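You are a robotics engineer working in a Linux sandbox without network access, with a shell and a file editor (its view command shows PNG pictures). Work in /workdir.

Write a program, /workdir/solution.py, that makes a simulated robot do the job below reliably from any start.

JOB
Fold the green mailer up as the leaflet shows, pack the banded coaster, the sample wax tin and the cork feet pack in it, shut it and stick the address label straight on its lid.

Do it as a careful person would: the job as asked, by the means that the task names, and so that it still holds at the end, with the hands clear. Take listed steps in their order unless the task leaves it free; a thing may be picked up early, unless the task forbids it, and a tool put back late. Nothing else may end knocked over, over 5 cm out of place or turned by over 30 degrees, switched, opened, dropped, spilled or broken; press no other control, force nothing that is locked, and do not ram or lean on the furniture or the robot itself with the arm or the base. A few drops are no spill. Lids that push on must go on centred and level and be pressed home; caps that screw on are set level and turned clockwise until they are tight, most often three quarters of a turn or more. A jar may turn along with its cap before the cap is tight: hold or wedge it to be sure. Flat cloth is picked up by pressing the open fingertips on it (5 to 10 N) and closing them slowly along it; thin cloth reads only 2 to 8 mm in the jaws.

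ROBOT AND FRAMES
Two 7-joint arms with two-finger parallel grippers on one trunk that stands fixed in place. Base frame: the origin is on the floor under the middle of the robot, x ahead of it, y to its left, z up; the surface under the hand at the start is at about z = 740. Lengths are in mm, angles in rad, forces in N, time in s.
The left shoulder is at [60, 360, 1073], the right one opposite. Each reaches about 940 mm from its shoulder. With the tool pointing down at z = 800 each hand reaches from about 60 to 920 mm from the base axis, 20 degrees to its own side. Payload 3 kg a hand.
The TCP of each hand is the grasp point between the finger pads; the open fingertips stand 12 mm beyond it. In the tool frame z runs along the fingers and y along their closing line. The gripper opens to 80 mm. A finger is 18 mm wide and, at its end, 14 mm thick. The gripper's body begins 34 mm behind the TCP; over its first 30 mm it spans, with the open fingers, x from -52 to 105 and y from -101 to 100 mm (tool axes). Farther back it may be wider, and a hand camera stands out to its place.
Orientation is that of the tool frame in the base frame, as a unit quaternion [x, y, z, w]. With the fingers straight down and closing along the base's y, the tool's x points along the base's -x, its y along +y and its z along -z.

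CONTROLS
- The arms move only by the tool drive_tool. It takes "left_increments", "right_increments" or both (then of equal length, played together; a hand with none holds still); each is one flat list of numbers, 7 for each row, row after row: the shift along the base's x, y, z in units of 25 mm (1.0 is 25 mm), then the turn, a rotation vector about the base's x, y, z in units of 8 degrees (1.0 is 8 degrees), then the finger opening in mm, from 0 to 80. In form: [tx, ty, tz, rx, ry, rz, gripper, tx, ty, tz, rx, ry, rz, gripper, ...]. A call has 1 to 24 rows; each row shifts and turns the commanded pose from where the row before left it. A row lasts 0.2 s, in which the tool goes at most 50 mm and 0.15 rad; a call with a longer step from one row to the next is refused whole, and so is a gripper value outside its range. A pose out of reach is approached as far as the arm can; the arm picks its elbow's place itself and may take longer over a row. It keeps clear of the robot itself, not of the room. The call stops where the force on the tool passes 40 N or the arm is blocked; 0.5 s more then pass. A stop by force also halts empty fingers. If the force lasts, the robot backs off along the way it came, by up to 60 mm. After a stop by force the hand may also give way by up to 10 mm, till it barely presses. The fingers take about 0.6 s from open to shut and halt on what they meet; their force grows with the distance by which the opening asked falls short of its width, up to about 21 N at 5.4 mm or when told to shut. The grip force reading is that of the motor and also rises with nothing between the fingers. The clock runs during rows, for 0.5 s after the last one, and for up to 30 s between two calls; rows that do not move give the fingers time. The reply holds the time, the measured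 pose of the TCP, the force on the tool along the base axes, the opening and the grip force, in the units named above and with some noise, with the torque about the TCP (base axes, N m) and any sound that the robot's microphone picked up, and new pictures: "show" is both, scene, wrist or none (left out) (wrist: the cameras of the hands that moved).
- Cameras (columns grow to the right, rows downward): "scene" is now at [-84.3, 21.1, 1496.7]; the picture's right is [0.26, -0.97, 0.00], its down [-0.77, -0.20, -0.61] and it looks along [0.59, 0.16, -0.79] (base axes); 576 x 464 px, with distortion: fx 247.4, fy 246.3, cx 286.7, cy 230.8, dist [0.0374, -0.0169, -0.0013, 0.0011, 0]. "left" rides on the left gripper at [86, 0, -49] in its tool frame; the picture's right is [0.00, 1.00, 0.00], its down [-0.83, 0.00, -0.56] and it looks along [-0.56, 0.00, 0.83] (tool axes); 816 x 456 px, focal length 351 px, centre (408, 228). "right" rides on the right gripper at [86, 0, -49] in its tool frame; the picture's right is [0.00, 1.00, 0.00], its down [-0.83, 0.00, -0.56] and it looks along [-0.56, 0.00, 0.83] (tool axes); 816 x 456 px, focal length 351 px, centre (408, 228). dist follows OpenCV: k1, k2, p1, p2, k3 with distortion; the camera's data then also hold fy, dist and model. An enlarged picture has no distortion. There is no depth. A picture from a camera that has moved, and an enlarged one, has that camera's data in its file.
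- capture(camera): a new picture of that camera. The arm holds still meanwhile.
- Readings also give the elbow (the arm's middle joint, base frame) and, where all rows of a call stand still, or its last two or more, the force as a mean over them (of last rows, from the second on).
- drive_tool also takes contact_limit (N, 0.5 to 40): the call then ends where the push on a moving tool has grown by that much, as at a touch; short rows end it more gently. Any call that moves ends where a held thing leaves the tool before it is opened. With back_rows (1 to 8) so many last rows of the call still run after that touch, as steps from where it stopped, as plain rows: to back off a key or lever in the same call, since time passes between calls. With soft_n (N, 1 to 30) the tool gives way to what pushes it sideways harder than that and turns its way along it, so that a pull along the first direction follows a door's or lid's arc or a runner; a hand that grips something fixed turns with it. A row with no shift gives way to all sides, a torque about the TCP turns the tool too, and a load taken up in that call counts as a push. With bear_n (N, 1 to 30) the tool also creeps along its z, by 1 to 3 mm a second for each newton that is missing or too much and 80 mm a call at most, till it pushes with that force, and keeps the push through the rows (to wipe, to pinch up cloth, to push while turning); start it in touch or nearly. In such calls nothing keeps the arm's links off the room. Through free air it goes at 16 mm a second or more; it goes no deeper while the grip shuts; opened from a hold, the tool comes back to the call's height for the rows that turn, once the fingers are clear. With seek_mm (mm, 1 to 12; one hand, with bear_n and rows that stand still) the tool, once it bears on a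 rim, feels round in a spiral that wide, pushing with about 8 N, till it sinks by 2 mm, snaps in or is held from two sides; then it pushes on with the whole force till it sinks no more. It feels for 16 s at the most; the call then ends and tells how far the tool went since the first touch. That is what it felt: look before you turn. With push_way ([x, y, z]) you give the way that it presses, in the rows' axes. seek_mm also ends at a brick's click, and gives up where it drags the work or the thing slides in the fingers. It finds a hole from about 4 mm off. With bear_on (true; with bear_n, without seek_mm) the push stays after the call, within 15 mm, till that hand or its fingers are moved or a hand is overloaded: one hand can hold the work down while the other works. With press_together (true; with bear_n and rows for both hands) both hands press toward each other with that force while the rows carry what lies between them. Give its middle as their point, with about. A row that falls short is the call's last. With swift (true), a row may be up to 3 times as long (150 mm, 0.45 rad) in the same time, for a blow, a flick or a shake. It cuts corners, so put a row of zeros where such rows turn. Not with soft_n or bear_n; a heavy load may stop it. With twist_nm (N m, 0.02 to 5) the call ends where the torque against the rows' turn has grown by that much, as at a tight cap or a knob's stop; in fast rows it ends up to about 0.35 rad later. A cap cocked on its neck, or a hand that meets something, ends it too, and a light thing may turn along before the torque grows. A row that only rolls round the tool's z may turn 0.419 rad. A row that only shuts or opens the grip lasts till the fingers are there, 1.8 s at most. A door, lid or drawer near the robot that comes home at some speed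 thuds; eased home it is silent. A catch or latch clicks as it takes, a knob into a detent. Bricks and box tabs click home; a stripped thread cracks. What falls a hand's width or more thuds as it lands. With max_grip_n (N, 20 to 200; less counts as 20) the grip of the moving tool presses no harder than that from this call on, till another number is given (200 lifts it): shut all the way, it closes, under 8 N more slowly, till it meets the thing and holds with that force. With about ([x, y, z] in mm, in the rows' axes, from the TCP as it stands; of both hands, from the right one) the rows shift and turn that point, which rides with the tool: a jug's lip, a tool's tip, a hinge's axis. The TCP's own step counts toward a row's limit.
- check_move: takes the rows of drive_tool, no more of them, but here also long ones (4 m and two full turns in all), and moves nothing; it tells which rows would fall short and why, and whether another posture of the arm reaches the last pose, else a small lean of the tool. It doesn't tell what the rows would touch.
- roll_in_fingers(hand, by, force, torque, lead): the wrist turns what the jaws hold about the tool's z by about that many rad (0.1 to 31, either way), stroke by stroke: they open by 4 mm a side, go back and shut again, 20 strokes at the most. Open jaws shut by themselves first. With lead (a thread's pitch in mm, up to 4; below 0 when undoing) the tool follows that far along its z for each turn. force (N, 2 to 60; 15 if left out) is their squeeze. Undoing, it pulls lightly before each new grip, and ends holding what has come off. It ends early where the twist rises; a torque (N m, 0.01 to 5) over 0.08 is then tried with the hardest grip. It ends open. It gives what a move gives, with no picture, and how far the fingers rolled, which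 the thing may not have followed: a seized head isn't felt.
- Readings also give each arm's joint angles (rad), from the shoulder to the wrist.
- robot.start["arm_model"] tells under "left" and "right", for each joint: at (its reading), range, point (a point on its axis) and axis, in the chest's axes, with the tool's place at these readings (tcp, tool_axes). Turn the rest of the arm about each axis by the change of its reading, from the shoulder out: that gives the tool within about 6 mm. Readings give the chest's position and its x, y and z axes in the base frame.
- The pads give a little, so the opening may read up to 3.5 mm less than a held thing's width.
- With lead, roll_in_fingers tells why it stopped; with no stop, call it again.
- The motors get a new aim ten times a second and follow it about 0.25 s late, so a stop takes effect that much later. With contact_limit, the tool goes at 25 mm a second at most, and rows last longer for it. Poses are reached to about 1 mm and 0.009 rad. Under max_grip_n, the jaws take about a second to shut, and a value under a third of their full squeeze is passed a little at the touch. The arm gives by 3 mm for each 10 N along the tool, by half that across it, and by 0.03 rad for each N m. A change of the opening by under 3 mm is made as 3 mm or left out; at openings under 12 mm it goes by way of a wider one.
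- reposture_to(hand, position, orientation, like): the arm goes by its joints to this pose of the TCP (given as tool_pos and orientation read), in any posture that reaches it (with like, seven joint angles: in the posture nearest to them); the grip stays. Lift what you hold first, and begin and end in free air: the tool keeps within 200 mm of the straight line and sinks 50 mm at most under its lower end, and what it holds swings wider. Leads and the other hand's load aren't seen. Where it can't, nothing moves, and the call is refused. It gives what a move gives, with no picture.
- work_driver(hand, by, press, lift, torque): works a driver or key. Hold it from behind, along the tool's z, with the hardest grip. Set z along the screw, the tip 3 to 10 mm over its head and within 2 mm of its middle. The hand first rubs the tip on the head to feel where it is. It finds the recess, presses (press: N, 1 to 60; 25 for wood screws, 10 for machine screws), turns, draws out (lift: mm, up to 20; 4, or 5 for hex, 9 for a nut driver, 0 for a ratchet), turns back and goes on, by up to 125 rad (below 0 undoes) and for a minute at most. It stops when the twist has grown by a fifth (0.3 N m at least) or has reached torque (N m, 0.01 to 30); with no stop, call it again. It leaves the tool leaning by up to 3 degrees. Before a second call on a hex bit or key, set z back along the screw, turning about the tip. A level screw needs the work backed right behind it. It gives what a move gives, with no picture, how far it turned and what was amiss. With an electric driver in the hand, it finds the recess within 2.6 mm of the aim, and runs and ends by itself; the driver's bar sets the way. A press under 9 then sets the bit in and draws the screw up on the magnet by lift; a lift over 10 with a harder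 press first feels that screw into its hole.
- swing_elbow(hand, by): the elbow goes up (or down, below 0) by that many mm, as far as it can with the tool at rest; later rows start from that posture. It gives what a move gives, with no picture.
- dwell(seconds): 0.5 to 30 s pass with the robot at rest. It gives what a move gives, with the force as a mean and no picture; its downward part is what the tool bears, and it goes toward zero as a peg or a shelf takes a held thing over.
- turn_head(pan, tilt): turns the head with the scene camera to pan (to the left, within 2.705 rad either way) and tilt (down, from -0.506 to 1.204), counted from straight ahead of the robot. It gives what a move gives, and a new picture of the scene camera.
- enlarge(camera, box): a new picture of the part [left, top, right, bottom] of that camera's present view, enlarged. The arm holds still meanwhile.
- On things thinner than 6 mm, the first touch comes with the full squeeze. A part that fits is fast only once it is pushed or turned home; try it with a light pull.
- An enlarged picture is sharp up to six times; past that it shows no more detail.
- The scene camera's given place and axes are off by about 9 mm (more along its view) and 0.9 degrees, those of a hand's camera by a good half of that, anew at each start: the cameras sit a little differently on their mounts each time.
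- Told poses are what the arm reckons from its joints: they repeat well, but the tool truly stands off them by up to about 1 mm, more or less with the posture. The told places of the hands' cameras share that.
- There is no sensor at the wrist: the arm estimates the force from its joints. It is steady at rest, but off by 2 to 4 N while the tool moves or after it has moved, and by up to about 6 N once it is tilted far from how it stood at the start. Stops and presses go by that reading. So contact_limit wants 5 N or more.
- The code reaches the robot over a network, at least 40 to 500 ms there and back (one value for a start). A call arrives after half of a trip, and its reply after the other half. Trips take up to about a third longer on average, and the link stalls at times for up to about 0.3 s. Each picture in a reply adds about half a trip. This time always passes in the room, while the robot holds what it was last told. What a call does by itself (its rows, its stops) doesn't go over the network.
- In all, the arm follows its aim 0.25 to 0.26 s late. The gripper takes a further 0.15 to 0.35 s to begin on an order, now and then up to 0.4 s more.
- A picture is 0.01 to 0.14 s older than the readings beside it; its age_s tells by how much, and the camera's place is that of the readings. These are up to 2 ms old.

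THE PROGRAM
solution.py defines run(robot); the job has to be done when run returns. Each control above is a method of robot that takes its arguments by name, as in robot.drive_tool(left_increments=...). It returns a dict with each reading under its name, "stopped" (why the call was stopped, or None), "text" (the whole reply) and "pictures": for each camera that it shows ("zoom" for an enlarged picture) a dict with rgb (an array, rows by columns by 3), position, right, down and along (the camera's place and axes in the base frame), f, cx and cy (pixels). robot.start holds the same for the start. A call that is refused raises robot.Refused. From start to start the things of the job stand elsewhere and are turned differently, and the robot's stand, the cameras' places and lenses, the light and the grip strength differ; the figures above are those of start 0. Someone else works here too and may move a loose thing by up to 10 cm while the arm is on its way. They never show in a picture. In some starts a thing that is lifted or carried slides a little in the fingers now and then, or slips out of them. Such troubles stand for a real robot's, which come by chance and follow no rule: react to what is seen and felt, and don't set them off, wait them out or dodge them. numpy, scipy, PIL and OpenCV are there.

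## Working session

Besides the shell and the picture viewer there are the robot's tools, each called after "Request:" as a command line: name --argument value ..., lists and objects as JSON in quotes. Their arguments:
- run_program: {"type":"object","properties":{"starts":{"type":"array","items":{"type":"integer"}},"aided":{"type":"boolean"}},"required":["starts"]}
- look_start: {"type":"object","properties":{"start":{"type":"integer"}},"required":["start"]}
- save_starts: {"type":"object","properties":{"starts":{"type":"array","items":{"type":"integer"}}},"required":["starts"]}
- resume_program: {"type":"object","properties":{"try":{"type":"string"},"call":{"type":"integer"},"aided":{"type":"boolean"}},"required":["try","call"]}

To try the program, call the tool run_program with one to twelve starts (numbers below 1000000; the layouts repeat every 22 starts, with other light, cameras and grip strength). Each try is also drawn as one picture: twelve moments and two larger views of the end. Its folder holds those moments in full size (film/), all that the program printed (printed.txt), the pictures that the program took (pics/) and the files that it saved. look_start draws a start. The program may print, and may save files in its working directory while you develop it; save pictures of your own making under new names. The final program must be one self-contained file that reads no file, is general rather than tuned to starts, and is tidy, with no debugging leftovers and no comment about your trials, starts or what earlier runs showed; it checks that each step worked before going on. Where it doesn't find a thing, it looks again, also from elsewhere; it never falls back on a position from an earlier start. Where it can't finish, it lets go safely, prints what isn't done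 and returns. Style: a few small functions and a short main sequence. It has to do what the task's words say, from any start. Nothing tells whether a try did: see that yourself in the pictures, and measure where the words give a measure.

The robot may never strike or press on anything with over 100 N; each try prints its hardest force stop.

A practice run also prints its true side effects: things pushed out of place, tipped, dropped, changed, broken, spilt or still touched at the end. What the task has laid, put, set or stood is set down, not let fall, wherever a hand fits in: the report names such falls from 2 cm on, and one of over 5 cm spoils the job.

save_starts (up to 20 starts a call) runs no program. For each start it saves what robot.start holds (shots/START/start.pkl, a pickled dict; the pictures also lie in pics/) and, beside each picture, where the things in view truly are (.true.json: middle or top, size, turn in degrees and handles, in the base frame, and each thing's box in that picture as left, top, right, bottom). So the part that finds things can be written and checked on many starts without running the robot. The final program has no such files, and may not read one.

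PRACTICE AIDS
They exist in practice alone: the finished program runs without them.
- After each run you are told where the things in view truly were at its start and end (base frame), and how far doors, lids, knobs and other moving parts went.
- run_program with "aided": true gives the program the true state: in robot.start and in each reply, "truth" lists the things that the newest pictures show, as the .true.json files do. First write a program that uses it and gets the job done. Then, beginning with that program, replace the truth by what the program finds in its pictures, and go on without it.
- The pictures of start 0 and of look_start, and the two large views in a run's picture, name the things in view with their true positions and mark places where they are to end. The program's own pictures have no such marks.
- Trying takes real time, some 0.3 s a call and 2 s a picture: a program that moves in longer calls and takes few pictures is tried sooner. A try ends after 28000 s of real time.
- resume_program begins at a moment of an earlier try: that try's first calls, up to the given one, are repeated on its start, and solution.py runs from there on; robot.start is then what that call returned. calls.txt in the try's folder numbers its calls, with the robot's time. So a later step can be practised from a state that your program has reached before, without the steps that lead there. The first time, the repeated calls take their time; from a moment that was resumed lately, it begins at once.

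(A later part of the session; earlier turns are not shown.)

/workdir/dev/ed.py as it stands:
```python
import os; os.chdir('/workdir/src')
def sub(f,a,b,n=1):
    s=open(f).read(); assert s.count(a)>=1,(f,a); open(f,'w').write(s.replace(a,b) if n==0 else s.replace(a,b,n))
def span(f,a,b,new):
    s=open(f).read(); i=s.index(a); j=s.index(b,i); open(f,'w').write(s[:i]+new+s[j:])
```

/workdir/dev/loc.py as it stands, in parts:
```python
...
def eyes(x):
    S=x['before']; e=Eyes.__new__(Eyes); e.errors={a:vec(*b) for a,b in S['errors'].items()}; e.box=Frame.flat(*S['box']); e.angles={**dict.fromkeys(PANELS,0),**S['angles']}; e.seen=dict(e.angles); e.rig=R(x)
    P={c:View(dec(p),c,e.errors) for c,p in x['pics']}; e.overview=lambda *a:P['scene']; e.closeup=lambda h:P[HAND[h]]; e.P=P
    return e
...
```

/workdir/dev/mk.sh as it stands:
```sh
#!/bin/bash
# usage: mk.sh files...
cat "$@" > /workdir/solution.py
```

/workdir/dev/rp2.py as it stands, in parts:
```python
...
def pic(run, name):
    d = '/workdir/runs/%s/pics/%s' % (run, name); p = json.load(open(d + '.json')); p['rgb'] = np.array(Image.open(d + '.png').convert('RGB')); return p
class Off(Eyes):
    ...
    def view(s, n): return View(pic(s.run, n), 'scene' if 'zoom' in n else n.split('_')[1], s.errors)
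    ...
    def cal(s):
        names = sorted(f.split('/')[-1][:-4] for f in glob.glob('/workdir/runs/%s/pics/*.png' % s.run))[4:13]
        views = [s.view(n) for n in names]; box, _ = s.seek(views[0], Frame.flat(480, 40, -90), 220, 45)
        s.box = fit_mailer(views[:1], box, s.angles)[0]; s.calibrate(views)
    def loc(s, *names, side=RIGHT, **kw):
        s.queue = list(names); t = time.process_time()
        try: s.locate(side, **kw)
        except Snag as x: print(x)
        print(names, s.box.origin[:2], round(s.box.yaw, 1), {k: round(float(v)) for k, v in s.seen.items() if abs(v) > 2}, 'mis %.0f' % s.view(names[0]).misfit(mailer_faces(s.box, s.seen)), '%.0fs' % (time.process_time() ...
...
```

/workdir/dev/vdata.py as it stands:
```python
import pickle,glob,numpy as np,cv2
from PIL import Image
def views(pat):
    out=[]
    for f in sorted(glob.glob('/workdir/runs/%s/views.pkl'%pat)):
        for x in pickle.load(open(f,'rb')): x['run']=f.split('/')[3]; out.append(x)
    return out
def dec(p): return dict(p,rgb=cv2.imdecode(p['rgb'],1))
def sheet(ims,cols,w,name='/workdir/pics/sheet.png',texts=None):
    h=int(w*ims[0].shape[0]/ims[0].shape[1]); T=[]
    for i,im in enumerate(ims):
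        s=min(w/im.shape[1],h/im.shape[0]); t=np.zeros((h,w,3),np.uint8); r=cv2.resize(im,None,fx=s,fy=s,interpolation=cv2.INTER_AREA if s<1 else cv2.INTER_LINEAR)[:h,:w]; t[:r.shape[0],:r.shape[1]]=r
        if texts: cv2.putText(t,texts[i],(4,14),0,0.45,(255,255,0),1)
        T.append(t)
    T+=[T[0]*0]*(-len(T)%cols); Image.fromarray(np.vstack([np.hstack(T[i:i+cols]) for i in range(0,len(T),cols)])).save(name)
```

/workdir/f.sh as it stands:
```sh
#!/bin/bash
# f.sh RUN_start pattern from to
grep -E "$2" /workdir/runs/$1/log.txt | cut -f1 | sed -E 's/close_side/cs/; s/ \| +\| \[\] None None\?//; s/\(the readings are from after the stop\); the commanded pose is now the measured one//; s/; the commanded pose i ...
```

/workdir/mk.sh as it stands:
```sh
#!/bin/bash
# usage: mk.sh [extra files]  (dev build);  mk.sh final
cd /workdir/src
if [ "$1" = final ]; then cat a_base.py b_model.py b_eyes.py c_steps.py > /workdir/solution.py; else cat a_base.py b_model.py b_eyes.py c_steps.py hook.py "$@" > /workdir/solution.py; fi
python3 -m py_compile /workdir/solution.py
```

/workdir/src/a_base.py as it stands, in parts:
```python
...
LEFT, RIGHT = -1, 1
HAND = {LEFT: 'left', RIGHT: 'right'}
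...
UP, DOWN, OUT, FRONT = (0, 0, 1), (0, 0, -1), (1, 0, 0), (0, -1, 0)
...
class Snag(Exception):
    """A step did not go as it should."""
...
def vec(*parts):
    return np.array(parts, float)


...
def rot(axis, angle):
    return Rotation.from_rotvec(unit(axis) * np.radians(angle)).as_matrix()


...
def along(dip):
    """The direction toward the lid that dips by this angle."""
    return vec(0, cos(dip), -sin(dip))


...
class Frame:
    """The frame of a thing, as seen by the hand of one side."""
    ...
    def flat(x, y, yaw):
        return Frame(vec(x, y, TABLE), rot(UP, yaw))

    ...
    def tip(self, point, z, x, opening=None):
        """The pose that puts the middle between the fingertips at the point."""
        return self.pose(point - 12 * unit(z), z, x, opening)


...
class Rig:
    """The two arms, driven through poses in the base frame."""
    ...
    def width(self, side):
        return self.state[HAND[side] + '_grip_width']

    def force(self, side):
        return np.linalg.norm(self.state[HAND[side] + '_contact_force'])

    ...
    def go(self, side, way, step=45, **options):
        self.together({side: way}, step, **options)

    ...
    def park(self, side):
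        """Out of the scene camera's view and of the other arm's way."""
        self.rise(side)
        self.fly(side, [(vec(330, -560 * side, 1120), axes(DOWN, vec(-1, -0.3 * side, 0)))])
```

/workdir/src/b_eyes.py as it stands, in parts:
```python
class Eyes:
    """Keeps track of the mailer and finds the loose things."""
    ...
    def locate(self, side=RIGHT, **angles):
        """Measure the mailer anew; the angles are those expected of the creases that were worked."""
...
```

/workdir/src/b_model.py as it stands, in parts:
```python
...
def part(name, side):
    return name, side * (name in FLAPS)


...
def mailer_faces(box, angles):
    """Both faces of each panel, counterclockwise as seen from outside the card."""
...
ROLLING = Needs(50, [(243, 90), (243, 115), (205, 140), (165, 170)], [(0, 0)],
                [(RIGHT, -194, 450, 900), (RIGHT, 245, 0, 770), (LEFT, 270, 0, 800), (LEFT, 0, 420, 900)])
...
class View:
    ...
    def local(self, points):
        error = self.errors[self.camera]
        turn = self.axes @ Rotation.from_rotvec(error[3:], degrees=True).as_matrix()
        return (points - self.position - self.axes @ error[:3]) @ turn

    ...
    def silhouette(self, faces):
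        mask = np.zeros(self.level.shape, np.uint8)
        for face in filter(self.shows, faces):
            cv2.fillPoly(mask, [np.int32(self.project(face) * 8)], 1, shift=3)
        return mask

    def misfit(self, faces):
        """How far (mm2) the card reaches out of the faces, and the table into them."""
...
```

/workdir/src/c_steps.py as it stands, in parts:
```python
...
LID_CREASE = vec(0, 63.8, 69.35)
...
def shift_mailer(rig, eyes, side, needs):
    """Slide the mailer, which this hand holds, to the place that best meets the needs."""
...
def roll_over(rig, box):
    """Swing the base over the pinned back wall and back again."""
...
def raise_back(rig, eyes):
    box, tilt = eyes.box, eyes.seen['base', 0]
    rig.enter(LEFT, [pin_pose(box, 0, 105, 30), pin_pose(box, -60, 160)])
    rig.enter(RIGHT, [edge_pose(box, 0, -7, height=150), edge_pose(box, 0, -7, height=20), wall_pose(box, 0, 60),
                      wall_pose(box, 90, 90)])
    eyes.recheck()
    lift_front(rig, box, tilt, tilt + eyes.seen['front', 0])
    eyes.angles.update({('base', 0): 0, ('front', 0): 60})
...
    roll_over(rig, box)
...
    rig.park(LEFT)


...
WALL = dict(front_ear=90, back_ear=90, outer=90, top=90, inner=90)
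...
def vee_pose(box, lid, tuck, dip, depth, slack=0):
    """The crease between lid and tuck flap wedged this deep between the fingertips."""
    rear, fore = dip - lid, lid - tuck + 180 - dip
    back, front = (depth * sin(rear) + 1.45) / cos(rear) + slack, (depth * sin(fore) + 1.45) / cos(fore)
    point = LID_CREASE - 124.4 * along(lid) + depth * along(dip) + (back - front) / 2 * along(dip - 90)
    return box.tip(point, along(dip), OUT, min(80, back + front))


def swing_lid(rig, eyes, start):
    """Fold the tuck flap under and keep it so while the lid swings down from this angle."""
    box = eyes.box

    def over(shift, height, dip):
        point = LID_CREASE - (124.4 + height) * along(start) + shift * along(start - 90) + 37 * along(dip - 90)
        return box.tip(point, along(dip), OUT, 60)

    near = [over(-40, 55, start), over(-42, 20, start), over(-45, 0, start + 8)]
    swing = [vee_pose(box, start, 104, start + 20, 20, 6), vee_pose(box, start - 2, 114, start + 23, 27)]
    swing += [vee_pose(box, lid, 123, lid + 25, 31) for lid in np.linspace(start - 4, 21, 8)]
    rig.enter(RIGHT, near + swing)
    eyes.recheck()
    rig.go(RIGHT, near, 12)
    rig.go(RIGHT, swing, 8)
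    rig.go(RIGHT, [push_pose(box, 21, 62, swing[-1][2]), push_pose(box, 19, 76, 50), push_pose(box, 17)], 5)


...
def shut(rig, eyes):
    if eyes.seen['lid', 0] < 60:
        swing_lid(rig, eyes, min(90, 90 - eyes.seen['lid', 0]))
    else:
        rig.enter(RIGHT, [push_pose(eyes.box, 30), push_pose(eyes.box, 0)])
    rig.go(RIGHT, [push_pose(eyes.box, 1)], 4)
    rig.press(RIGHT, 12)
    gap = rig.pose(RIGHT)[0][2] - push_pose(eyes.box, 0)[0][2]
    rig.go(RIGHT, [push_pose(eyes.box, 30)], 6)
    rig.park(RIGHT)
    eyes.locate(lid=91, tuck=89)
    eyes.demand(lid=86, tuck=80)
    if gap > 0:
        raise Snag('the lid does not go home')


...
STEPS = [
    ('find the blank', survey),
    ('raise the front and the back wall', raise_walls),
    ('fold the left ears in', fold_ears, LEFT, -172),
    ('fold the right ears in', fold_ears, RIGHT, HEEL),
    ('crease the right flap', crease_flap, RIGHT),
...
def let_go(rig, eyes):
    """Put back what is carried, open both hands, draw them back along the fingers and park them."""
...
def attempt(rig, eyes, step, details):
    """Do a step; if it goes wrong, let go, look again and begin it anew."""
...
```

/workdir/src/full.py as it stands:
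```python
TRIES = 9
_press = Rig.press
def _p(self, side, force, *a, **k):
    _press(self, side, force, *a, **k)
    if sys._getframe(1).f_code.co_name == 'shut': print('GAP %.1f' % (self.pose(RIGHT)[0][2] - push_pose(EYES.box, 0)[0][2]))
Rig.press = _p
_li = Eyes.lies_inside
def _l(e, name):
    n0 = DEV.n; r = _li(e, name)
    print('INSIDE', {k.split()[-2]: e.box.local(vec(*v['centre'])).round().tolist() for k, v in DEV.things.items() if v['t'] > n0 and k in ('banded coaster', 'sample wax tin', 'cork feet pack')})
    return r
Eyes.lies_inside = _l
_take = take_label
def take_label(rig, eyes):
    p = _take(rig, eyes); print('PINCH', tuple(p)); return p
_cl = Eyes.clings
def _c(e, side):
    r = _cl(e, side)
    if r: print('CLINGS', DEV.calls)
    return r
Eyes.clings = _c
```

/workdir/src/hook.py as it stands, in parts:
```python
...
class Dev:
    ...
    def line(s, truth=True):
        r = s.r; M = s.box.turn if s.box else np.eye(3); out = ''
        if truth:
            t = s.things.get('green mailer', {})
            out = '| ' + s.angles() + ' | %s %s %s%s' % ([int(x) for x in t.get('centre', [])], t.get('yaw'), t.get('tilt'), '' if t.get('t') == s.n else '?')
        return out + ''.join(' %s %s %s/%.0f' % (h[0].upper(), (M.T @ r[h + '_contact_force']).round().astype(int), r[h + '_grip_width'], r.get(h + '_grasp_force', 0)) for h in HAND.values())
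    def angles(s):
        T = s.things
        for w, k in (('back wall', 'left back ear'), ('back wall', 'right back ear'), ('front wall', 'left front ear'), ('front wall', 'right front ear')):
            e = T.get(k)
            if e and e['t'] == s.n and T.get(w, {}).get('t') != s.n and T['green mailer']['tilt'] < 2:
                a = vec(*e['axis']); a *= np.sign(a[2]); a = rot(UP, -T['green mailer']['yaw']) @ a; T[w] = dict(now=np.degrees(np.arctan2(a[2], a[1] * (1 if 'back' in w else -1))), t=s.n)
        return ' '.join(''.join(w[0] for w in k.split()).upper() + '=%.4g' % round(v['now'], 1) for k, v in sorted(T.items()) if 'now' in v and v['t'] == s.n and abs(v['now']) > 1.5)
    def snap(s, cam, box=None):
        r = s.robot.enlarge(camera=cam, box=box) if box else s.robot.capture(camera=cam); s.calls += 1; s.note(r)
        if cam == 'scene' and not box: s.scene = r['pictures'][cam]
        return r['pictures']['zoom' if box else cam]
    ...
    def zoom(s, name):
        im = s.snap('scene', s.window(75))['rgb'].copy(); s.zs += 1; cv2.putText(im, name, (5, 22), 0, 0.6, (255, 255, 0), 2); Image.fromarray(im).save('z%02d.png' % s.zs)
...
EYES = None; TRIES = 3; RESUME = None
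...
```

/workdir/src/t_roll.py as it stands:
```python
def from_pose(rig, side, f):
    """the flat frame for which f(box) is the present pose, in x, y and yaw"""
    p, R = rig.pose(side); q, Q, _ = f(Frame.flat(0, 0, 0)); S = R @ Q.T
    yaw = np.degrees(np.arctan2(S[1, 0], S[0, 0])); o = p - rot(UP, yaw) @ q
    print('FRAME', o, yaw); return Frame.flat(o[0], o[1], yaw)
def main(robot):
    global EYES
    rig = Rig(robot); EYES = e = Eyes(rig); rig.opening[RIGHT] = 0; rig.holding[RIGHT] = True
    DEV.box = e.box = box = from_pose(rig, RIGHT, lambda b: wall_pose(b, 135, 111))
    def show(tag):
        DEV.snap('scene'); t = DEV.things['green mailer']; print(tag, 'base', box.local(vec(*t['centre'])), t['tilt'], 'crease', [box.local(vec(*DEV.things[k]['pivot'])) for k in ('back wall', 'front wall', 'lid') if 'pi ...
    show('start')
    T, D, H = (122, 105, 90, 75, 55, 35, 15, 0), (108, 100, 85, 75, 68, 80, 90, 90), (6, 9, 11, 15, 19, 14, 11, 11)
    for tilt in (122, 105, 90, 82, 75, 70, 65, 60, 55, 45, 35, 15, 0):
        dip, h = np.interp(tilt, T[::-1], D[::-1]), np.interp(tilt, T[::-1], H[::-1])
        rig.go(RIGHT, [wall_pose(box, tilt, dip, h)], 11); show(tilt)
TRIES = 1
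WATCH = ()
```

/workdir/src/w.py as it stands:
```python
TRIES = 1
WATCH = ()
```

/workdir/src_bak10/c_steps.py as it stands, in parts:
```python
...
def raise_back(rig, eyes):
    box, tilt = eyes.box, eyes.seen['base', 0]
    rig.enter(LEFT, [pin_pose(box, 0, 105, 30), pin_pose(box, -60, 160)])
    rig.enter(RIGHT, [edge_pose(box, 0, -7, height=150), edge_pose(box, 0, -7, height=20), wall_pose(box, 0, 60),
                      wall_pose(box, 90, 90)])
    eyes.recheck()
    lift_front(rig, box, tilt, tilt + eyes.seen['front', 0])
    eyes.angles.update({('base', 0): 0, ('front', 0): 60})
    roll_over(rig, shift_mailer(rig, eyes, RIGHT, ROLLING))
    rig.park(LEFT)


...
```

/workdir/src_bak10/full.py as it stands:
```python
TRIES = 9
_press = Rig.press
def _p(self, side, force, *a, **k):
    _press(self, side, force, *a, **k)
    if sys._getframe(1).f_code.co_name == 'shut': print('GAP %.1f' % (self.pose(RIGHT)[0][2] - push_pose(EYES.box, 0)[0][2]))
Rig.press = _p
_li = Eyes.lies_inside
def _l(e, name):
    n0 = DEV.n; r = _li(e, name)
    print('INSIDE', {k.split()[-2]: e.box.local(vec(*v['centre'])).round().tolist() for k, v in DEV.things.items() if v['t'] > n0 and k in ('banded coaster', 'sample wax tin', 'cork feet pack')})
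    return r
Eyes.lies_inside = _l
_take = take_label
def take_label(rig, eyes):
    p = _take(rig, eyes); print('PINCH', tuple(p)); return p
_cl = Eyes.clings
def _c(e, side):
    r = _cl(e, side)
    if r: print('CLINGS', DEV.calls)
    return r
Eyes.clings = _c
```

```bash
cd /workdir; python3 - <<'E'
import sys; sys.path.insert(0,'dev')
from ed import sub
sub('/workdir/src/c_steps.py','''    roll_over(rig, shift_mailer(rig, eyes, RIGHT, ROLLING))
    rig.park(LEFT)
''','''    box = shift_mailer(rig, eyes, RIGHT, ROLLING)
    eyes.angles.update({('base', 0): 66, ('front', 0): 5})  # as it rests if it is let go on the way
    roll_over(rig, box)
    eyes.angles.update({('base', 0): 0, ('back', 0): 62})
    rig.park(LEFT)
''')
E
grep -n "def raise_back" -A32 src/c_steps.py
cp src/t.py src/t_roll.py
cat > src/t.py <<'E'
def main(robot):
    global EYES
    rig = Rig(robot); EYES = e = Eyes(rig); rig.opening[RIGHT] = 0; rig.holding[RIGHT] = True
    e.errors.update({'scene': vec(-0.1, 0.6, -25.7, 0.1, 0.4, 0.2), 'left': vec(0.4, 2.9, -3.1, -0.5, 0.3, -0.1), 'right': vec(-5.2, 2., -0.5, -0.2, -0.5, -0.2)})
    DEV.box = e.box = Frame.flat(460, 65, -90); e.angles.update({('base', 0): 66, ('front', 0): 5})
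    let_go(rig, e); e.locate()
    for _, step, *details in STEPS[1:2]:
        if not attempt(rig, e, step, details): return
TRIES = 3
WATCH = ()
E
./mk.sh w.py t.py
```

```text
158:def raise_back(rig, eyes):
159-    box, tilt = eyes.box, eyes.seen['base', 0]
160-    rig.enter(LEFT, [pin_pose(box, 0, 105, 30), pin_pose(box, -60, 160)])
161-    rig.enter(RIGHT, [edge_pose(box, 0, -7, height=150), edge_pose(box, 0, -7, height=20), wall_pose(box, 0, 60),
162-                      wall_pose(box, 90, 90)])
163-    eyes.recheck()
164-    lift_front(rig, box, tilt, tilt + eyes.seen['front', 0])
165-    eyes.angles.update({('base', 0): 0, ('front', 0): 60})
166-    box = shift_mailer(rig, eyes, RIGHT, ROLLING)
167-    eyes.angles.update({('base', 0): 66, ('front', 0): 5})  # as it rests if it is let go on the way
168-    roll_over(rig, box)
169-    eyes.angles.update({('base', 0): 0, ('back', 0): 62})
170-    rig.park(LEFT)
171-
172-
173-def raise_walls(rig, eyes):
174-    eyes.chart(('coaster', 'tin', 'cork'))
175-    if eyes.seen['back', 0] < 30:
176-        raise_back(rig, eyes)
177-    else:
178-        hold_front(rig, eyes, RIGHT, 65, 45)
179-        rig.go(RIGHT, [wall_pose(eyes.box, 0, 90, 11)], 11)
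180-    eyes.angles.update({('front', 0): 90, ('back', 0): 62})
181-    overbend_front(rig, eyes, shift_mailer(rig, eyes, RIGHT, WALLING))
182-    rig.park(RIGHT)
183-    eyes.locate(front=62, back=62)
184-    eyes.demand(front=45, back=45)
185-
186-
187-# ---------------------------------------------------------------- side walls
188-
189-WALL = dict(front_ear=90, back_ear=90, outer=90, top=90, inner=90)
190-HEEL = -104.7
```

Request:
resume_program --try "160_start298" --call 89 --aided true

```text
start 298: the program ran to its end; ended at 243 s after 59 calls; force stops 1, the hardest at 48 N; side effects: none; picture: runs/163_start298/film.png
truly, at the start (base frame, mm): green mailer middle [497.0, 104.0, 741.0], turned -111.0 degrees; banded coaster middle [551.0, 389.0, 791.0], turned -90.0 degrees; green mailer inside top [501.0, 103.0, 743.0], turned -111.0 degrees; sample wax tin middle [764.0, 217.0, 748.0], turned -81.0 degrees; cork feet pack middle [711.0, 391.0, 748.0], turned -120.0 degrees; address label middle [546.0, -354.0, 815.0], turned -61.0 degrees; green mailer right wall top middle [433.0, -58.0, 741.0], turned to 0.0 degrees (shut 90.0, open 0.0); green mailer right outer wall middle [447.0, -24.0, 741.0], turned to 0.0 degrees (shut 90.0, open 0.0); green mailer right back ear middle [539.0, -51.0, 741.0], turned to 0.0 degrees (shut 90.0, open 0.0); green mailer right inner wall middle [420.0, -92.0, 741.0], turned to 0.0 degrees (shut 90.0, open 0.0); green mailer left front ear middle [454.0, 259.0, 741.0], turned to -0.0 degrees (shut 90.0, open 0.0); green mailer right front ear middle [360.0, 19.0, 741.0], turned to -0.0 degrees (shut 90.0, open 0.0); green mailer right lid wing middle [635.0, -76.0, 741.0], turned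 to 0.0 degrees (shut 90.0, open 0.0); coaster stand middle [551.0, 389.0, 748.0], turned -77.0 degrees; green mailer back wall middle [588.0, 68.0, 741.0], turned to -0.0 degrees (shut 90.0, open 0.0); green mailer left wall top middle [560.0, 266.0, 741.0], turned to 0.0 degrees (shut 90.0, open 0.0)
truly, at the end (base frame, mm): green mailer middle [467.0, 42.0, 741.0], turned -90.0 degrees; banded coaster middle [551.0, 389.0, 791.0], turned -90.0 degrees; green mailer inside top [471.0, 42.0, 743.0], turned -90.0 degrees; sample wax tin middle [764.0, 217.0, 748.0], turned -81.0 degrees; cork feet pack middle [711.0, 391.0, 748.0], turned -120.0 degrees; address label middle [546.0, -354.0, 815.0], turned -61.0 degrees; rod pad middle [397.0, 750.0, 759.0], turned -90.0 degrees
truly, parts that move: green mailer right wall top turns from 90 (shut) to 0 (open) degrees: 0 at the start, 0 to 0 on the way, -0 at the end; green mailer right outer wall turns from 90 (shut) to 0 (open) degrees: 0 at the start, -1.7 to 1.3 on the way, 0.1 at the end; green mailer right back ear turns from 90 (shut) to 0 (open) degrees: 0 at the start, 0 to 0.3 on the way, -0 at the end; green mailer right inner wall turns from 90 (shut) to 0 (open) degrees: 0 at the start, 0 to 0 on the way, -0 at the end; green mailer left front ear turns from 90 (shut) to 0 (open) degrees: -0 at the start, -0 to -0 on the way, 0 at the end; green mailer right front ear turns from 90 (shut) to 0 (open) degrees: -0 at the start, -0 to -0 on the way, 0 at the end; green mailer right lid wing turns from 90 (shut) to 0 (open) degrees: 0 at the start, 0 to 0.3 on the way, 0.3 at the end; green mailer back wall turns from 90 (shut) to 0 (open) degrees: -0 at the start, -0 to 136.6 on the way, 62.6 at the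 end
```

```bash
cd /workdir; ./f.sh 163_start298 '^[@#ST]|raise_back:(6|9)' 0 200 170
```

```text
@12  locate at [452.59, 65.19, -90.33] mis 0 B=72 FW=5  
STEP 1 call 13 t=157 raise_walls 
@14 raise_walls find coaster [552.7 389.5] -77 score [0.78]
@15 raise_walls find tin [765.8 219. ] -90 err [1.8 2. ] -9.0 score [0.6]
@16 raise_walls find cork [713.5 392.4] -31 err [2.5 1.4] -1.0 score [0.76]
@21 raise_walls/raise_back locate at [451.0, 64.88, -91.02] err [ -1.4 -46.5  -0.8] mis 0 B=72 FW-1(6) BW74(-0)  
~25 raise_walls/raise_back:6  L [-1  1 -1] 0.0/28 R [ 0  0 -3] 70.0/0 
~26 raise_walls/raise_back:6  L [-1  2 -1] 0.0/28 R [ 0  0 -3] 70.0/0 
~27 raise_walls/raise_back:6  L [-5 -7 26] 0.0/28 R [ 0  0 -3] 70.0/0 
~28 raise_walls/raise_back:6  L [-5 -7 28] 0.0/28 R [-1 -1 -1] 50.2/0 
~29 raise_walls/raise_back:6  L [-5 -6 26] 0.0/28 R [ 0  0 -1] 2.6/35 
~30 raise_walls/raise_back:6  L [-4 -4 26] 0.0/28 R [ 1 -1  0] 2.6/35 
~31 raise_walls/raise_back:6  L [-4 -4 26] 0.0/28 R [-1  0 -1] 15.8/0 
~32 raise_walls/raise_back:6  L [-4 -4 26] 0.0/28 R [-5 11 -3] 3.0/36 
~33 raise_walls/raise_back:6  L [-1 -1  8] 0.0/28 R [-3  9 -2] 2.6/36 
~34 raise_walls/raise_back:6  L [-1  0 -2] 0.0/28 R [-1  2  0] 2.6/36 
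@58 raise_walls locate at [467.1, 43.9, -90.36] err [-1.9  0.1 -0.4] mis 0 FW=57 BW=62  
```

```bash
cd /workdir; cat > src/t.py <<'E'
def from_pose(rig, side, f):
    p, R = rig.pose(side); q, Q, _ = f(Frame.flat(0, 0, 0)); S = R @ Q.T
    yaw = np.degrees(np.arctan2(S[1, 0], S[0, 0])); o = p - rot(UP, yaw) @ q
    print('FRAME', o, yaw); return Frame.flat(o[0], o[1], yaw)
def main(robot):
    global EYES
    rig = Rig(robot); EYES = e = Eyes(rig)
    start = min(90, np.degrees(np.arccos(np.linalg.norm(rig.pose(RIGHT)[1][:2, 2])))); print('start', start)
    def over(box, shift, height, dip):
        point = LID_CREASE - (124.4 + height) * along(start) + shift * along(start - 90) + 37 * along(dip - 90)
        return box.tip(point, along(dip), OUT, 60)
    DEV.box = e.box = box = from_pose(rig, RIGHT, lambda b: over(b, -40, 55, start))
    def show(tag):
        DEV.snap('scene'); t = DEV.things['green mailer']; print(tag, 'base', box.local(vec(*t['centre'])), t['tilt'], DEV.line()); DEV.zoom(str(tag))
    show('start')
    near = [over(box, -40, 55, start), over(box, -42, 20, start), over(box, -45, 0, start + 8)]
    swing = [vee_pose(box, start, 104, start + 20, 20, 6), vee_pose(box, start - 2, 114, start + 23, 27)]
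    swing += [vee_pose(box, lid, 123, lid + 25, 31) for lid in np.linspace(start - 4, 21, 8)]
    rig.go(RIGHT, near, 12); show('near')
    for k, pose in enumerate(swing):
        rig.go(RIGHT, [pose], 8); show(k)
TRIES = 1
WATCH = ()
E
./mk.sh w.py t.py
```

```text
(no output)
```

Request:
resume_program --try "160_start308" --call 446 --aided true

```text
start 308: the program crashed; ended at 983 s after 15 calls; force stops 1, the hardest at 43 N; side effects: pk box lid is still touched; pk box flap is still touched; picture: runs/164_start308/film.png
truly, at the start (base frame, mm): green mailer middle [469.0, 180.0, 741.0], turned -64.0 degrees; banded coaster middle [320.0, 432.0, 791.0], turned -90.0 degrees; green mailer inside top [473.0, 182.0, 743.0], turned -64.0 degrees; sample wax tin middle [639.0, 539.0, 748.0], turned -21.0 degrees; cork feet pack middle [426.0, 489.0, 748.0], turned -139.0 degrees; address label middle [408.0, -210.0, 815.0], turned -100.0 degrees; coaster stand middle [320.0, 432.0, 748.0], turned -54.0 degrees; green mailer left inner wall middle [376.0, 368.0, 741.0], turned to 0.0 degrees (shut 90.0, open 0.0); green mailer left wall top middle [392.0, 336.0, 741.0], turned to 0.0 degrees (shut 90.0, open 0.0); green mailer right inner wall middle [562.0, -9.0, 741.0], turned to 0.0 degrees (shut 90.0, open 0.0); green mailer left outer wall middle [408.0, 303.0, 741.0], turned to 0.0 degrees (shut 90.0, open 0.0); green mailer right wall top middle [546.0, 24.0, 741.0], turned to 0.0 degrees (shut 90.0, open 0.0); green mailer left back ear middle [498.0, 338.0, 741.0], turned to 0.0 degrees (shut 90.0, open 0.0); green mailer right back ear middle [612.0, 107.0, 741.0], turned to 0.0 degrees (shut 90.0, open 0.0);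 green mailer right outer wall middle [530.0, 57.0, 741.0], turned to 0.0 degrees (shut 90.0, open 0.0); mailer leaflet middle [672.0, -260.0, 873.0], turned -90.0 degrees
truly, at the end (base frame, mm): green mailer middle [413.0, 17.0, 742.0], turned -99.0 degrees; banded coaster middle [416.0, -19.0, 750.0], turned -98.0 degrees; green mailer inside top [417.0, 17.0, 744.0], turned -99.0 degrees; sample wax tin middle [423.0, -9.0, 764.0], turned 31.0 degrees; cork feet pack middle [422.0, 75.0, 752.0], turned 172.0 degrees; address label middle [408.0, -210.0, 815.0], turned -100.0 degrees; green mailer tuck flap middle [475.0, 8.0, 951.0], turned to 59.2 degrees (shut 90.0, open 0.0); green mailer lid middle [488.0, 6.0, 870.0], turned to -8.9 degrees (shut 90.0, open 0.0); green mailer left lid wing middle [477.0, 100.0, 875.0], turned to 90.9 degrees (shut 90.0, open 0.0); green mailer right lid wing middle [450.0, -81.0, 875.0], turned to 91.1 degrees (shut 90.0, open 0.0); green mailer back wall middle [477.0, 8.0, 775.0], turned to 90.0 degrees (shut 90.0, open 0.0); green mailer left wall top middle [429.0, 116.0, 809.0], turned to 88.9 degrees (shut 90.0, open 0.0); green mailer right wall top middle [399.0, -82.0, 809.0], turned to 91.3 degrees (shut 90.0, open 0.0); green mailer left back ear middle [463.0, 111.0, 774.0], turned to 89.6 degrees (shut 90.0, open 0.0); green mailer right back ear middle [433.0, -87.0, 774.0], turned to 89.6 degrees (shut 90.0, open 0.0); green mailer left inner wall middle [428.0, 112.0, 776.0], turned to 90.4 degrees (shut 90.0, open 0.0)
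truly, parts that move: green mailer left inner wall turns from 90 (shut) to 0 (open) degrees: 0 at the start, 0 to 108.2 on the way, 90.4 at the end; green mailer left wall top turns from 90 (shut) to 0 (open) degrees: 0 at the start, 0 to 98.2 on the way, 88.9 at the end; green mailer right inner wall turns from 90 (shut) to 0 (open) degrees: 0 at the start, 0 to 128.5 on the way, 87.3 at the end; green mailer left outer wall turns from 90 (shut) to 0 (open) degrees: 0 at the start, 0 to 90.3 on the way, 89.6 at the end; green mailer right wall top turns from 90 (shut) to 0 (open) degrees: 0 at the start, 0 to 94.9 on the way, 91.3 at the end; green mailer left back ear turns from 90 (shut) to 0 (open) degrees: 0 at the start, 0 to 153.3 on the way, 89.6 at the end; green mailer right back ear turns from 90 (shut) to 0 (open) degrees: 0 at the start, 0 to 154.3 on the way, 89.6 at the end; green mailer right outer wall turns from 90 (shut) to 0 (open) degrees: 0 at the start, -0.1 to 90.5 on the way, 89.6 at the end
Traceback (most recent call last):
  File "solution.py", line 1846, in run
    try: (main if 'main' in globals() else resumed if RESUME else _run)(DEV)
         ~~~~~~~~~~~~~~~~~~~~~~~~~~~~~~~~~~~~~~~~~~~~~~~~~~~~~~~~~~~~~~^^^^^
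  File "solution.py", line 1873, in main
    rig.go(RIGHT, [pose], 8); show(k)
    ~~~~~~^^^^^^^^^^^^^^^^^^
  File "solution.py", line 282, in go
    self.together({side: way}, step, **options)
    ~~~~~~~~~~~~~^^^^^^^^^^^^^^^^^^^^^^^^^^^^^^
  File "solution.py", line 273, in together
    raise Snag('a move was stopped: %s' % self.state['stopped'])
<run_path>.Snag: a move was stopped: stopped in row 1 (right hand): the force on the tool passed its limit at 43 N (the readings are from after the stop); the commanded pose is now the measured one
```

```bash
cd /workdir; grep -v '^~' runs/164_start308/log.txt | cut -f1 | sed -E 's/ L \[[^R]*//' | cut -c1-260; cd dev; python3 - <<'E'
from vdata import *
fs=sorted(glob.glob('/workdir/runs/164_start308/z*.png'))
sheet([np.array(Image.open(f).convert('RGB')) for f in fs],4,400)
E
```

```text
start 81.94734709965168
FRAME [441.7  12.    0.1] -98.6202484186323
start base [ 1.2 -1.5  1. ] 0 | BW=89.4 FW=90.1 LBE=89.6 LIW=90.3 LLW=90.9 LWT=89 RLW=91.1 RWT=91.5 TF=55.4 | [440, 11, 741] -98.0 0R [1 0 1] 59.4/0
near base [ 1.2 -1.5  1. ] 0 | BW=89.4 LBE=89.6 LIW=90.3 LLW=90.9 LWT=89 RBE=89.6 RLW=91.1 RWT=91.5 TF=55.4 | [440, 11, 741] -98.0 0R [ 1 -1  1] 59.4/0
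0 base [ 0.4 -2.6  1. ] 0 | BW=90.6 LBE=89.6 LIW=90.3 LLW=90.9 LWT=89 RBE=89.6 RLW=91.1 RWT=91.4 TF=53 | [439, 12, 741] -99.0 0R [ 4  1 14] 49.3/15
1 base [-0.3 -4.8  1. ] 0 | BW=91.2 LBE=89.6 LIW=90.4 LLW=90.9 LWT=89 RBE=89.6 RLW=91.1 RWT=91.4 TF=53 | [437, 13, 741] -99.0 0R [ 8  5 33] 48.7/36
#13 NOTE  ['stopped in row 1 (right hand): the force on the tool passed its limit at 43 N (the readings are from after the stop); the commanded pose is now the measured one']
#13  | BW=90.2 LBE=89.6 LIW=90.4 LLW=90.9 LWT=88.9 L=-8.8 RBE=89.6 RLW=91.1 RWT=91.3 TF=59.2 | [413, 17, 742] -99.0 1R [-2  1 10] 43.2/15 
```

View /workdir/pics/sheet.png

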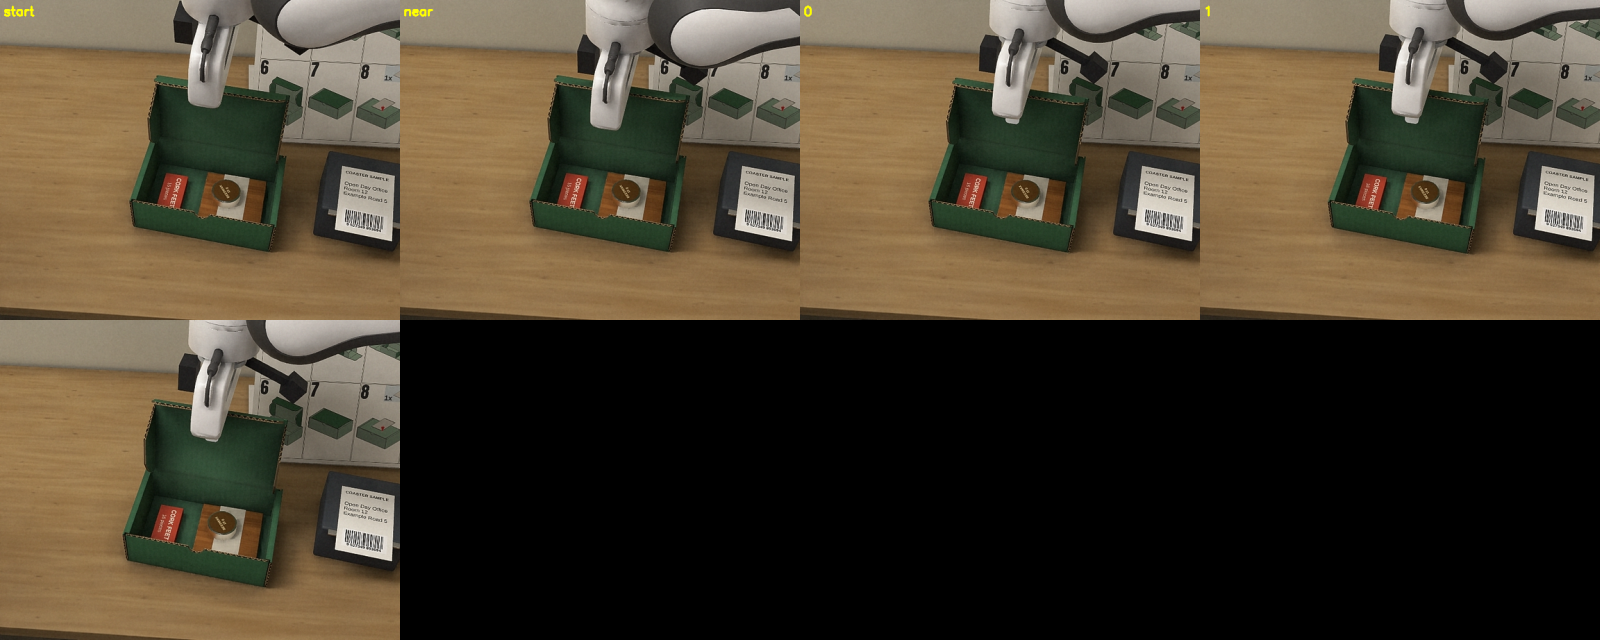

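```bash
cd /workdir; for d in runs/159_* runs/154_* runs/153_*; do echo -n "$(basename $d) "; grep -B3 "^STEP 13" $d/log.txt | grep '^@' | tail -1 | sed -E 's/.*mis/mis/' | cut -c1-120; done; cd dev; cat > rp4.py <<'E'
from rp2 import *
e = Off('160_start308'); e.cal()
e.box = Frame.flat(440, 11, -98)
for side in HAND: e.angles.update({part(k, side): v for k, v in dict(WALL, front=88, back=89, wing=90).items()})
e.loc('501_zoom', tuck=56)
v = e.view('501_zoom'); e.angles['lid', 0] = 0; F = mailer_faces(e.box, e.angles); print(v.misfit(F))
im = pic(e.run, '501_zoom')['rgb'].copy(); m = v.silhouette(F); im[v.green & (m == 0)] = (255, 0, 255); im[v.wood & (m > 0)] = (0, 255, 255)
Image.fromarray(im).resize((im.shape[1] * 3 // 2, im.shape[0] * 3 // 2)).save('/workdir/pics/sheet.png')
E
python3 rp4.py
```

```text
159_start286 mis 45 FW=87 BW=93 TF=56 LLW=91 RLW=90  
159_start287 mis 15 FW=87 BW=93 TF=57 LLW=92 RLW=92  
159_start288 mis 0 FW=87 BW=90 TF=55 LLW=90 RLW=87  
159_start289 mis 0 FW=89 BW=90 TF=57 LLW=89 RLW=88  
159_start290 mis 0 FW=87 BW=90 TF=54 LLW=88 RLW=90  
159_start291 mis 0 FW=87 BW=90 TF=56 LLW=87 RLW=91  
159_start292 mis 14 FW=88 BW=93 TF=56 LLW=92 RLW=91  
159_start293 mis 0 FW=87 BW=90 TF=54 LLW=88 RLW=90  
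159_start294 mis 23 FW=87 BW=89 TF=56 LLW=91 RLW=88  
159_start295 mis 0 FW=87 BW=90 TF=53 LLW=91 RLW=89  
159_start296 mis 0 FW=86 BW=89 TF=56 LLW=91 RLW=89  
159_start297 mis 1 FW=86 BW=89 TF=55 LLW=91 RLW=88  
154_start267 mis 0 FW=88 BW=90 TF=56 LLW=89 RLW=92  
154_start271 mis 17 FW=86 BW=90 TF=55 LLW=91 RLW=90  
154_start272 mis 0 FW=87 BW=89 TF=55 LLW=87 RLW=86  
154_start276 mis 0 FW=87 BW=90 TF=54 LLW=85 RLW=88  
154_start277 mis 40 FW=87 BW=90 TF=55 LLW=89 RLW=91  
154_start278 mis 0 FW=87 BW=89 TF=55 LLW=93 RLW=91  
154_start279 mis 0 FW=87 BW=89 TF=55 LLW=88 RLW=87  
154_start280 154_start281 154_start283 mis 8 FW=87 BW=89 TF=55 LLW=90 RLW=88  
154_start284 154_start285 mis 0 FW=87 BW=90 TF=54 LLW=87 RLW=88  
153_start242 mis 0 FW=87 BW=89 L=91 TF=89 LLW=89 RLW=91  
153_start243 mis 0 FW=87 BW=89 L=91 TF=89 LLW=92 RLW=90  
153_start244 mis 0 FW=87 BW=89 L=91 TF=89 LLW=90 RLW=89  
153_start245 153_start246 mis 0 FW=87 BW=89 L=91 TF=89 LLW=87 RLW=89  
153_start247 mis 0 FW=87 BW=89 L=91 TF=89 LLW=88 RLW=91  
153_start248 mis 0 FW=87 BW=90 L=91 TF=89 LLW=91 RLW=89  
153_start249 153_start251 mis 0 FW=87 BW=89 L=91 TF=89 LLW=89 RLW=88  
153_start252 mis 0 FW=87 BW=89 L=91 TF=89 LLW=90 RLW=87  
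153_start253 mis 0 FW=86 BW=89 L=91 TF=89 LLW=92 RLW=89  
153_start260 mis 0 FW=87 BW=89 L=91 TF=89 LLW=89 RLW=88  
('501_zoom',) [440.8  12.2] -98.3 {('front', 0): 88, ('back', 0): 89, ('lid', 0): 8, ('tuck', 0): 56, ('front_ear', -1): 90, ('back_ear', -1): 90, ('outer', -1): 90, ('top', -1): 90, ('inner', -1): 90, ('wing', -1): 90, ('front_ear', 1): 90, ('back_ear', 1): 90, ('outer', 1): 90, ('top', 1): 90, ('inner', 1): 90, ('wing', 1): 90} mis 38 2s
545.4875042176083
```

View /workdir/pics/sheet.png

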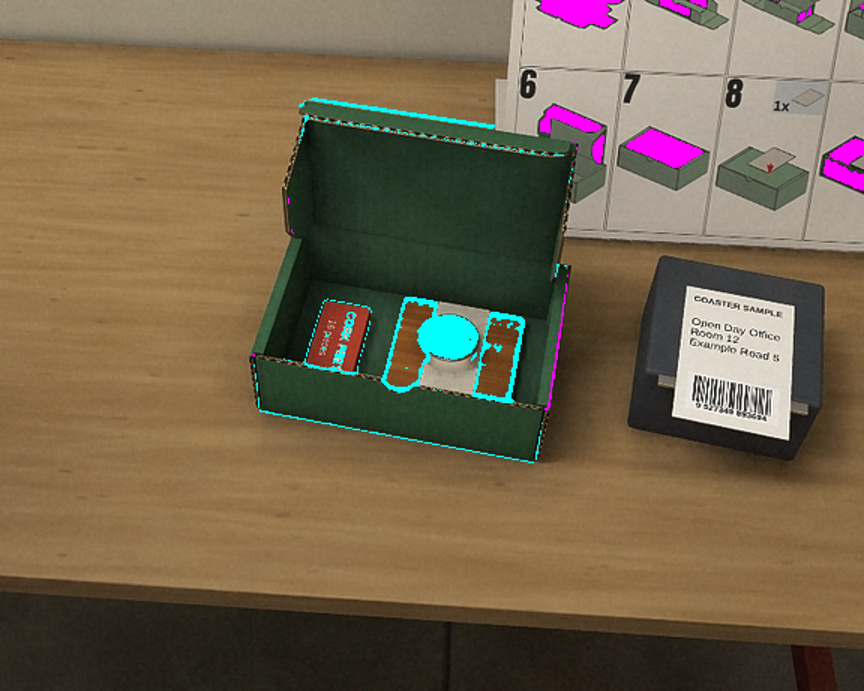

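```bash
cd /workdir; python3 - <<'E'
import sys; sys.path.insert(0,'dev')
from ed import sub
f='/workdir/src/c_steps.py'
sub(f,'''def swing_lid(rig, eyes, start):
    """Fold the tuck flap under and keep it so while the lid swings down from this angle."""
    box = eyes.box
''','''def swing_lid(rig, eyes):
    """Fold the tuck flap under and keep it so while the lid swings down; a lid not yet bent stands upright."""
    box, bent = eyes.box, max(0, eyes.seen['lid', 0])
    start = 90 - bent if 'lid' in rig.begun or bent > 15 else 90
''')
sub(f,'''    rig.go(RIGHT, near, 12)
    rig.go(RIGHT, swing, 8)
''','''    rig.begun.add('lid')
    rig.go(RIGHT, near, 12)
    rig.go(RIGHT, swing[:2], 8)
    if rig.width(RIGHT) > swing[1][2] + 6 and rig.force(RIGHT) > 15:
        raise Snag('the tuck flap has not folded under')
    rig.go(RIGHT, swing[2:], 8)
''')
sub(f,'''        swing_lid(rig, eyes, min(90, 90 - eyes.seen['lid', 0]))
''','''        swing_lid(rig, eyes)
''')
E
cd dev; python3 - <<'E' > /tmp/err.txt
from rp2 import *
e = Off('160_start308'); e.cal(); print({k: v.round(3).tolist() for k, v in e.errors.items()})
E
cd ..; cat > src/t.py <<E
ERR = $(cat /tmp/err.txt)
E
cat >> src/t.py <<'E'
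def main(robot):
    global EYES
    rig = Rig(robot); EYES = e = Eyes(rig); e.errors.update({a: vec(*b) for a, b in ERR.items()})
    DEV.box = e.box = Frame.flat(441.7, 12, -98.6)
    for side in HAND: e.angles.update({part(k, side): v for k, v in dict(WALL, front=88, back=89, wing=90, tuck=56).items()})
    e.seen = {**e.angles, ('lid', 0): 8}
    rig.begun.add('lid')
    attempt(rig, e, shut, [])
TRIES = 3
WATCH = ('swing_lid',)
E
./mk.sh w.py t.py
```

```text
(no output)
```

Request:
resume_program --try "160_start308" --call 446 --aided true

```text
start 308: the program ran to its end; ended at 1035 s after 39 calls; force stops 0; side effects: none; picture: runs/165_start308/film.png
truly, at the start (base frame, mm): green mailer middle [469.0, 180.0, 741.0], turned -64.0 degrees; banded coaster middle [320.0, 432.0, 791.0], turned -90.0 degrees; green mailer inside top [473.0, 182.0, 743.0], turned -64.0 degrees; sample wax tin middle [639.0, 539.0, 748.0], turned -21.0 degrees; cork feet pack middle [426.0, 489.0, 748.0], turned -139.0 degrees; address label middle [408.0, -210.0, 815.0], turned -100.0 degrees; coaster stand middle [320.0, 432.0, 748.0], turned -54.0 degrees; green mailer left inner wall middle [376.0, 368.0, 741.0], turned to 0.0 degrees (shut 90.0, open 0.0); green mailer left wall top middle [392.0, 336.0, 741.0], turned to 0.0 degrees (shut 90.0, open 0.0); green mailer right inner wall middle [562.0, -9.0, 741.0], turned to 0.0 degrees (shut 90.0, open 0.0); green mailer left outer wall middle [408.0, 303.0, 741.0], turned to 0.0 degrees (shut 90.0, open 0.0); green mailer right wall top middle [546.0, 24.0, 741.0], turned to 0.0 degrees (shut 90.0, open 0.0); green mailer left back ear middle [498.0, 338.0, 741.0], turned to 0.0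 degrees (shut 90.0, open 0.0); green mailer right back ear middle [612.0, 107.0, 741.0], turned to 0.0 degrees (shut 90.0, open 0.0); green mailer right outer wall middle [530.0, 57.0, 741.0], turned to 0.0 degrees (shut 90.0, open 0.0); mailer leaflet middle [672.0, -260.0, 873.0], turned -90.0 degrees
truly, at the end (base frame, mm): green mailer middle [434.0, 13.0, 741.0], turned -97.0 degrees; banded coaster middle [436.0, -25.0, 749.0], turned -96.0 degrees; green mailer inside top [438.0, 12.0, 743.0], turned -97.0 degrees; sample wax tin middle [442.0, -15.0, 763.0], turned 32.0 degrees; address label middle [408.0, -210.0, 815.0], turned -100.0 degrees; coaster stand middle [320.0, 432.0, 748.0], turned -54.0 degrees
truly, parts that move: green mailer left inner wall turns from 90 (shut) to 0 (open) degrees: 0 at the start, 0 to 90.6 on the way, 90.6 at the end; green mailer left wall top turns from 90 (shut) to 0 (open) degrees: 0 at the start, 0 to 89 on the way, 88.8 at the end; green mailer right inner wall turns from 90 (shut) to 0 (open) degrees: 0 at the start, 0 to 88.3 on the way, 88.3 at the end; green mailer left outer wall turns from 90 (shut) to 0 (open) degrees: 0 at the start, 0 to 0 on the way, 0 at the end; green mailer right wall top turns from 90 (shut) to 0 (open) degrees: 0 at the start, 0 to 91.5 on the way, 91.1 at the end; green mailer left back ear turns from 90 (shut) to 0 (open) degrees: 0 at the start, 0 to 0 on the way, 0 at the end; green mailer right back ear turns from 90 (shut) to 0 (open) degrees: 0 at the start, 0 to 89.6 on the way, 89.6 at the end; green mailer right outer wall turns from 90 (shut) to 0 (open) degrees: 0 at the start, 0 to 0 on the way, 0 at the end
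```

```bash
cd /workdir; grep -v '^~' runs/165_start308/log.txt | cut -f1 | sed -E 's/ L \[[^R]*/ /; s/LBE[^ ]* |RBE[^ ]* |.WT=[^ ]* |.IW=[^ ]* //g' | cut -c1-230
```

```text
STEP 13 call 1 t=969 shut 
#2 shut/swing_lid:12 | BW=89.4 FW=90.1 LLW=90.9 RLW=91.1 TF=55.4 | [440, 11, 741] -98.0 0 R [ 0 -1  1] 59.4/0 
#5 shut/swing_lid:12 | BW=89.4 FW=90.1 LLW=90.9 RLW=91.1 TF=55.4 | [440, 11, 741] -98.0 0 R [0 1 2] 59.4/0 
@6 shut/swing_lid locate at [441.2, 11.37, -98.23] err [-0.6  1.5 -0.2] mis 131 FW90 BW89 L0(8) TF55 LLW91 RLW91  
#9 shut/swing_lid:15 | BW=89.4 LLW=90.9 RLW=91.1 TF=55.4 | [440, 11, 741] -98.0 0 R [0 1 3] 59.4/0 
#11 shut/swing_lid:16 | BW=91.2 LLW=90.9 L=-2.3 RLW=91.1 TF=53.3 | [434, 12, 741] -98.0 0 R [ 8  5 32] 47.8/31 
SNAG 13 the tuck flap has not folded under | BW=91.2 LLW=90.9 L=-2.3 RLW=91.1 TF=53.3 | [434, 12, 741] -98.0 0 R [ 8  5 32] 47.8/31
Trouble: the tuck flap has not folded under
@20  locate at [434.49, 12.87, -97.8] err [0.1 0.5 0.2] mis 3 FW=88 BW=90 TF=56 LLW=91 RLW=91  
#23 shut/swing_lid:12 | BW=90.6 LLW=90.9 RLW=91.1 TF=45.3 | [434, 13, 741] -98.0 0 R [2 0 4] 58.9/0 
@24 shut/swing_lid locate at [434.53, 13.0, -97.81] err [-0.1  0.6  0.3] mis 0 FW=88 BW91 TF45(56) LLW91 RLW91  
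#26 shut/swing_lid:15 | BW=90 LLW=90.9 RLW=91.1 TF=95.4 | [436, 12, 745] -98.0 3 R [ 1 -1  5] 58.9/1 
#28 shut/swing_lid:16 | BW=89.7 LLW=90.9 L=3.7 RLW=91 TF=109.8 | [437, 12, 741] -98.0 0 R [-1 -1  9] 39.7/1 
#30 shut/swing_lid:19 | FW=90.1 LFE=89.6 LLW=90.8 L=67.7 RLW=91 TF=119.7 | [439, 11, 741] -98.0 0 R [1 2 3] 36.5/4 
#32 shut/swing_lid:20 | FW=89.2 LFE=89.6 LLW=90.8 L=70.2 RLW=91 TF=102.8 | [434, 13, 741] -97.0 0 R [1 2 3] 60.6/0 
@38 shut locate at [434.72, 12.83, -96.83] err [0.1 0.7 0.2] mis 0 FW=88 BW=89 L=91 TF=89 LLW=90 RLW=90  
END t=1035 calls=39
```

```bash
cd /workdir; cp -r src src_bak11; ./mk.sh w.py full.py
```

```text
(no output)
```

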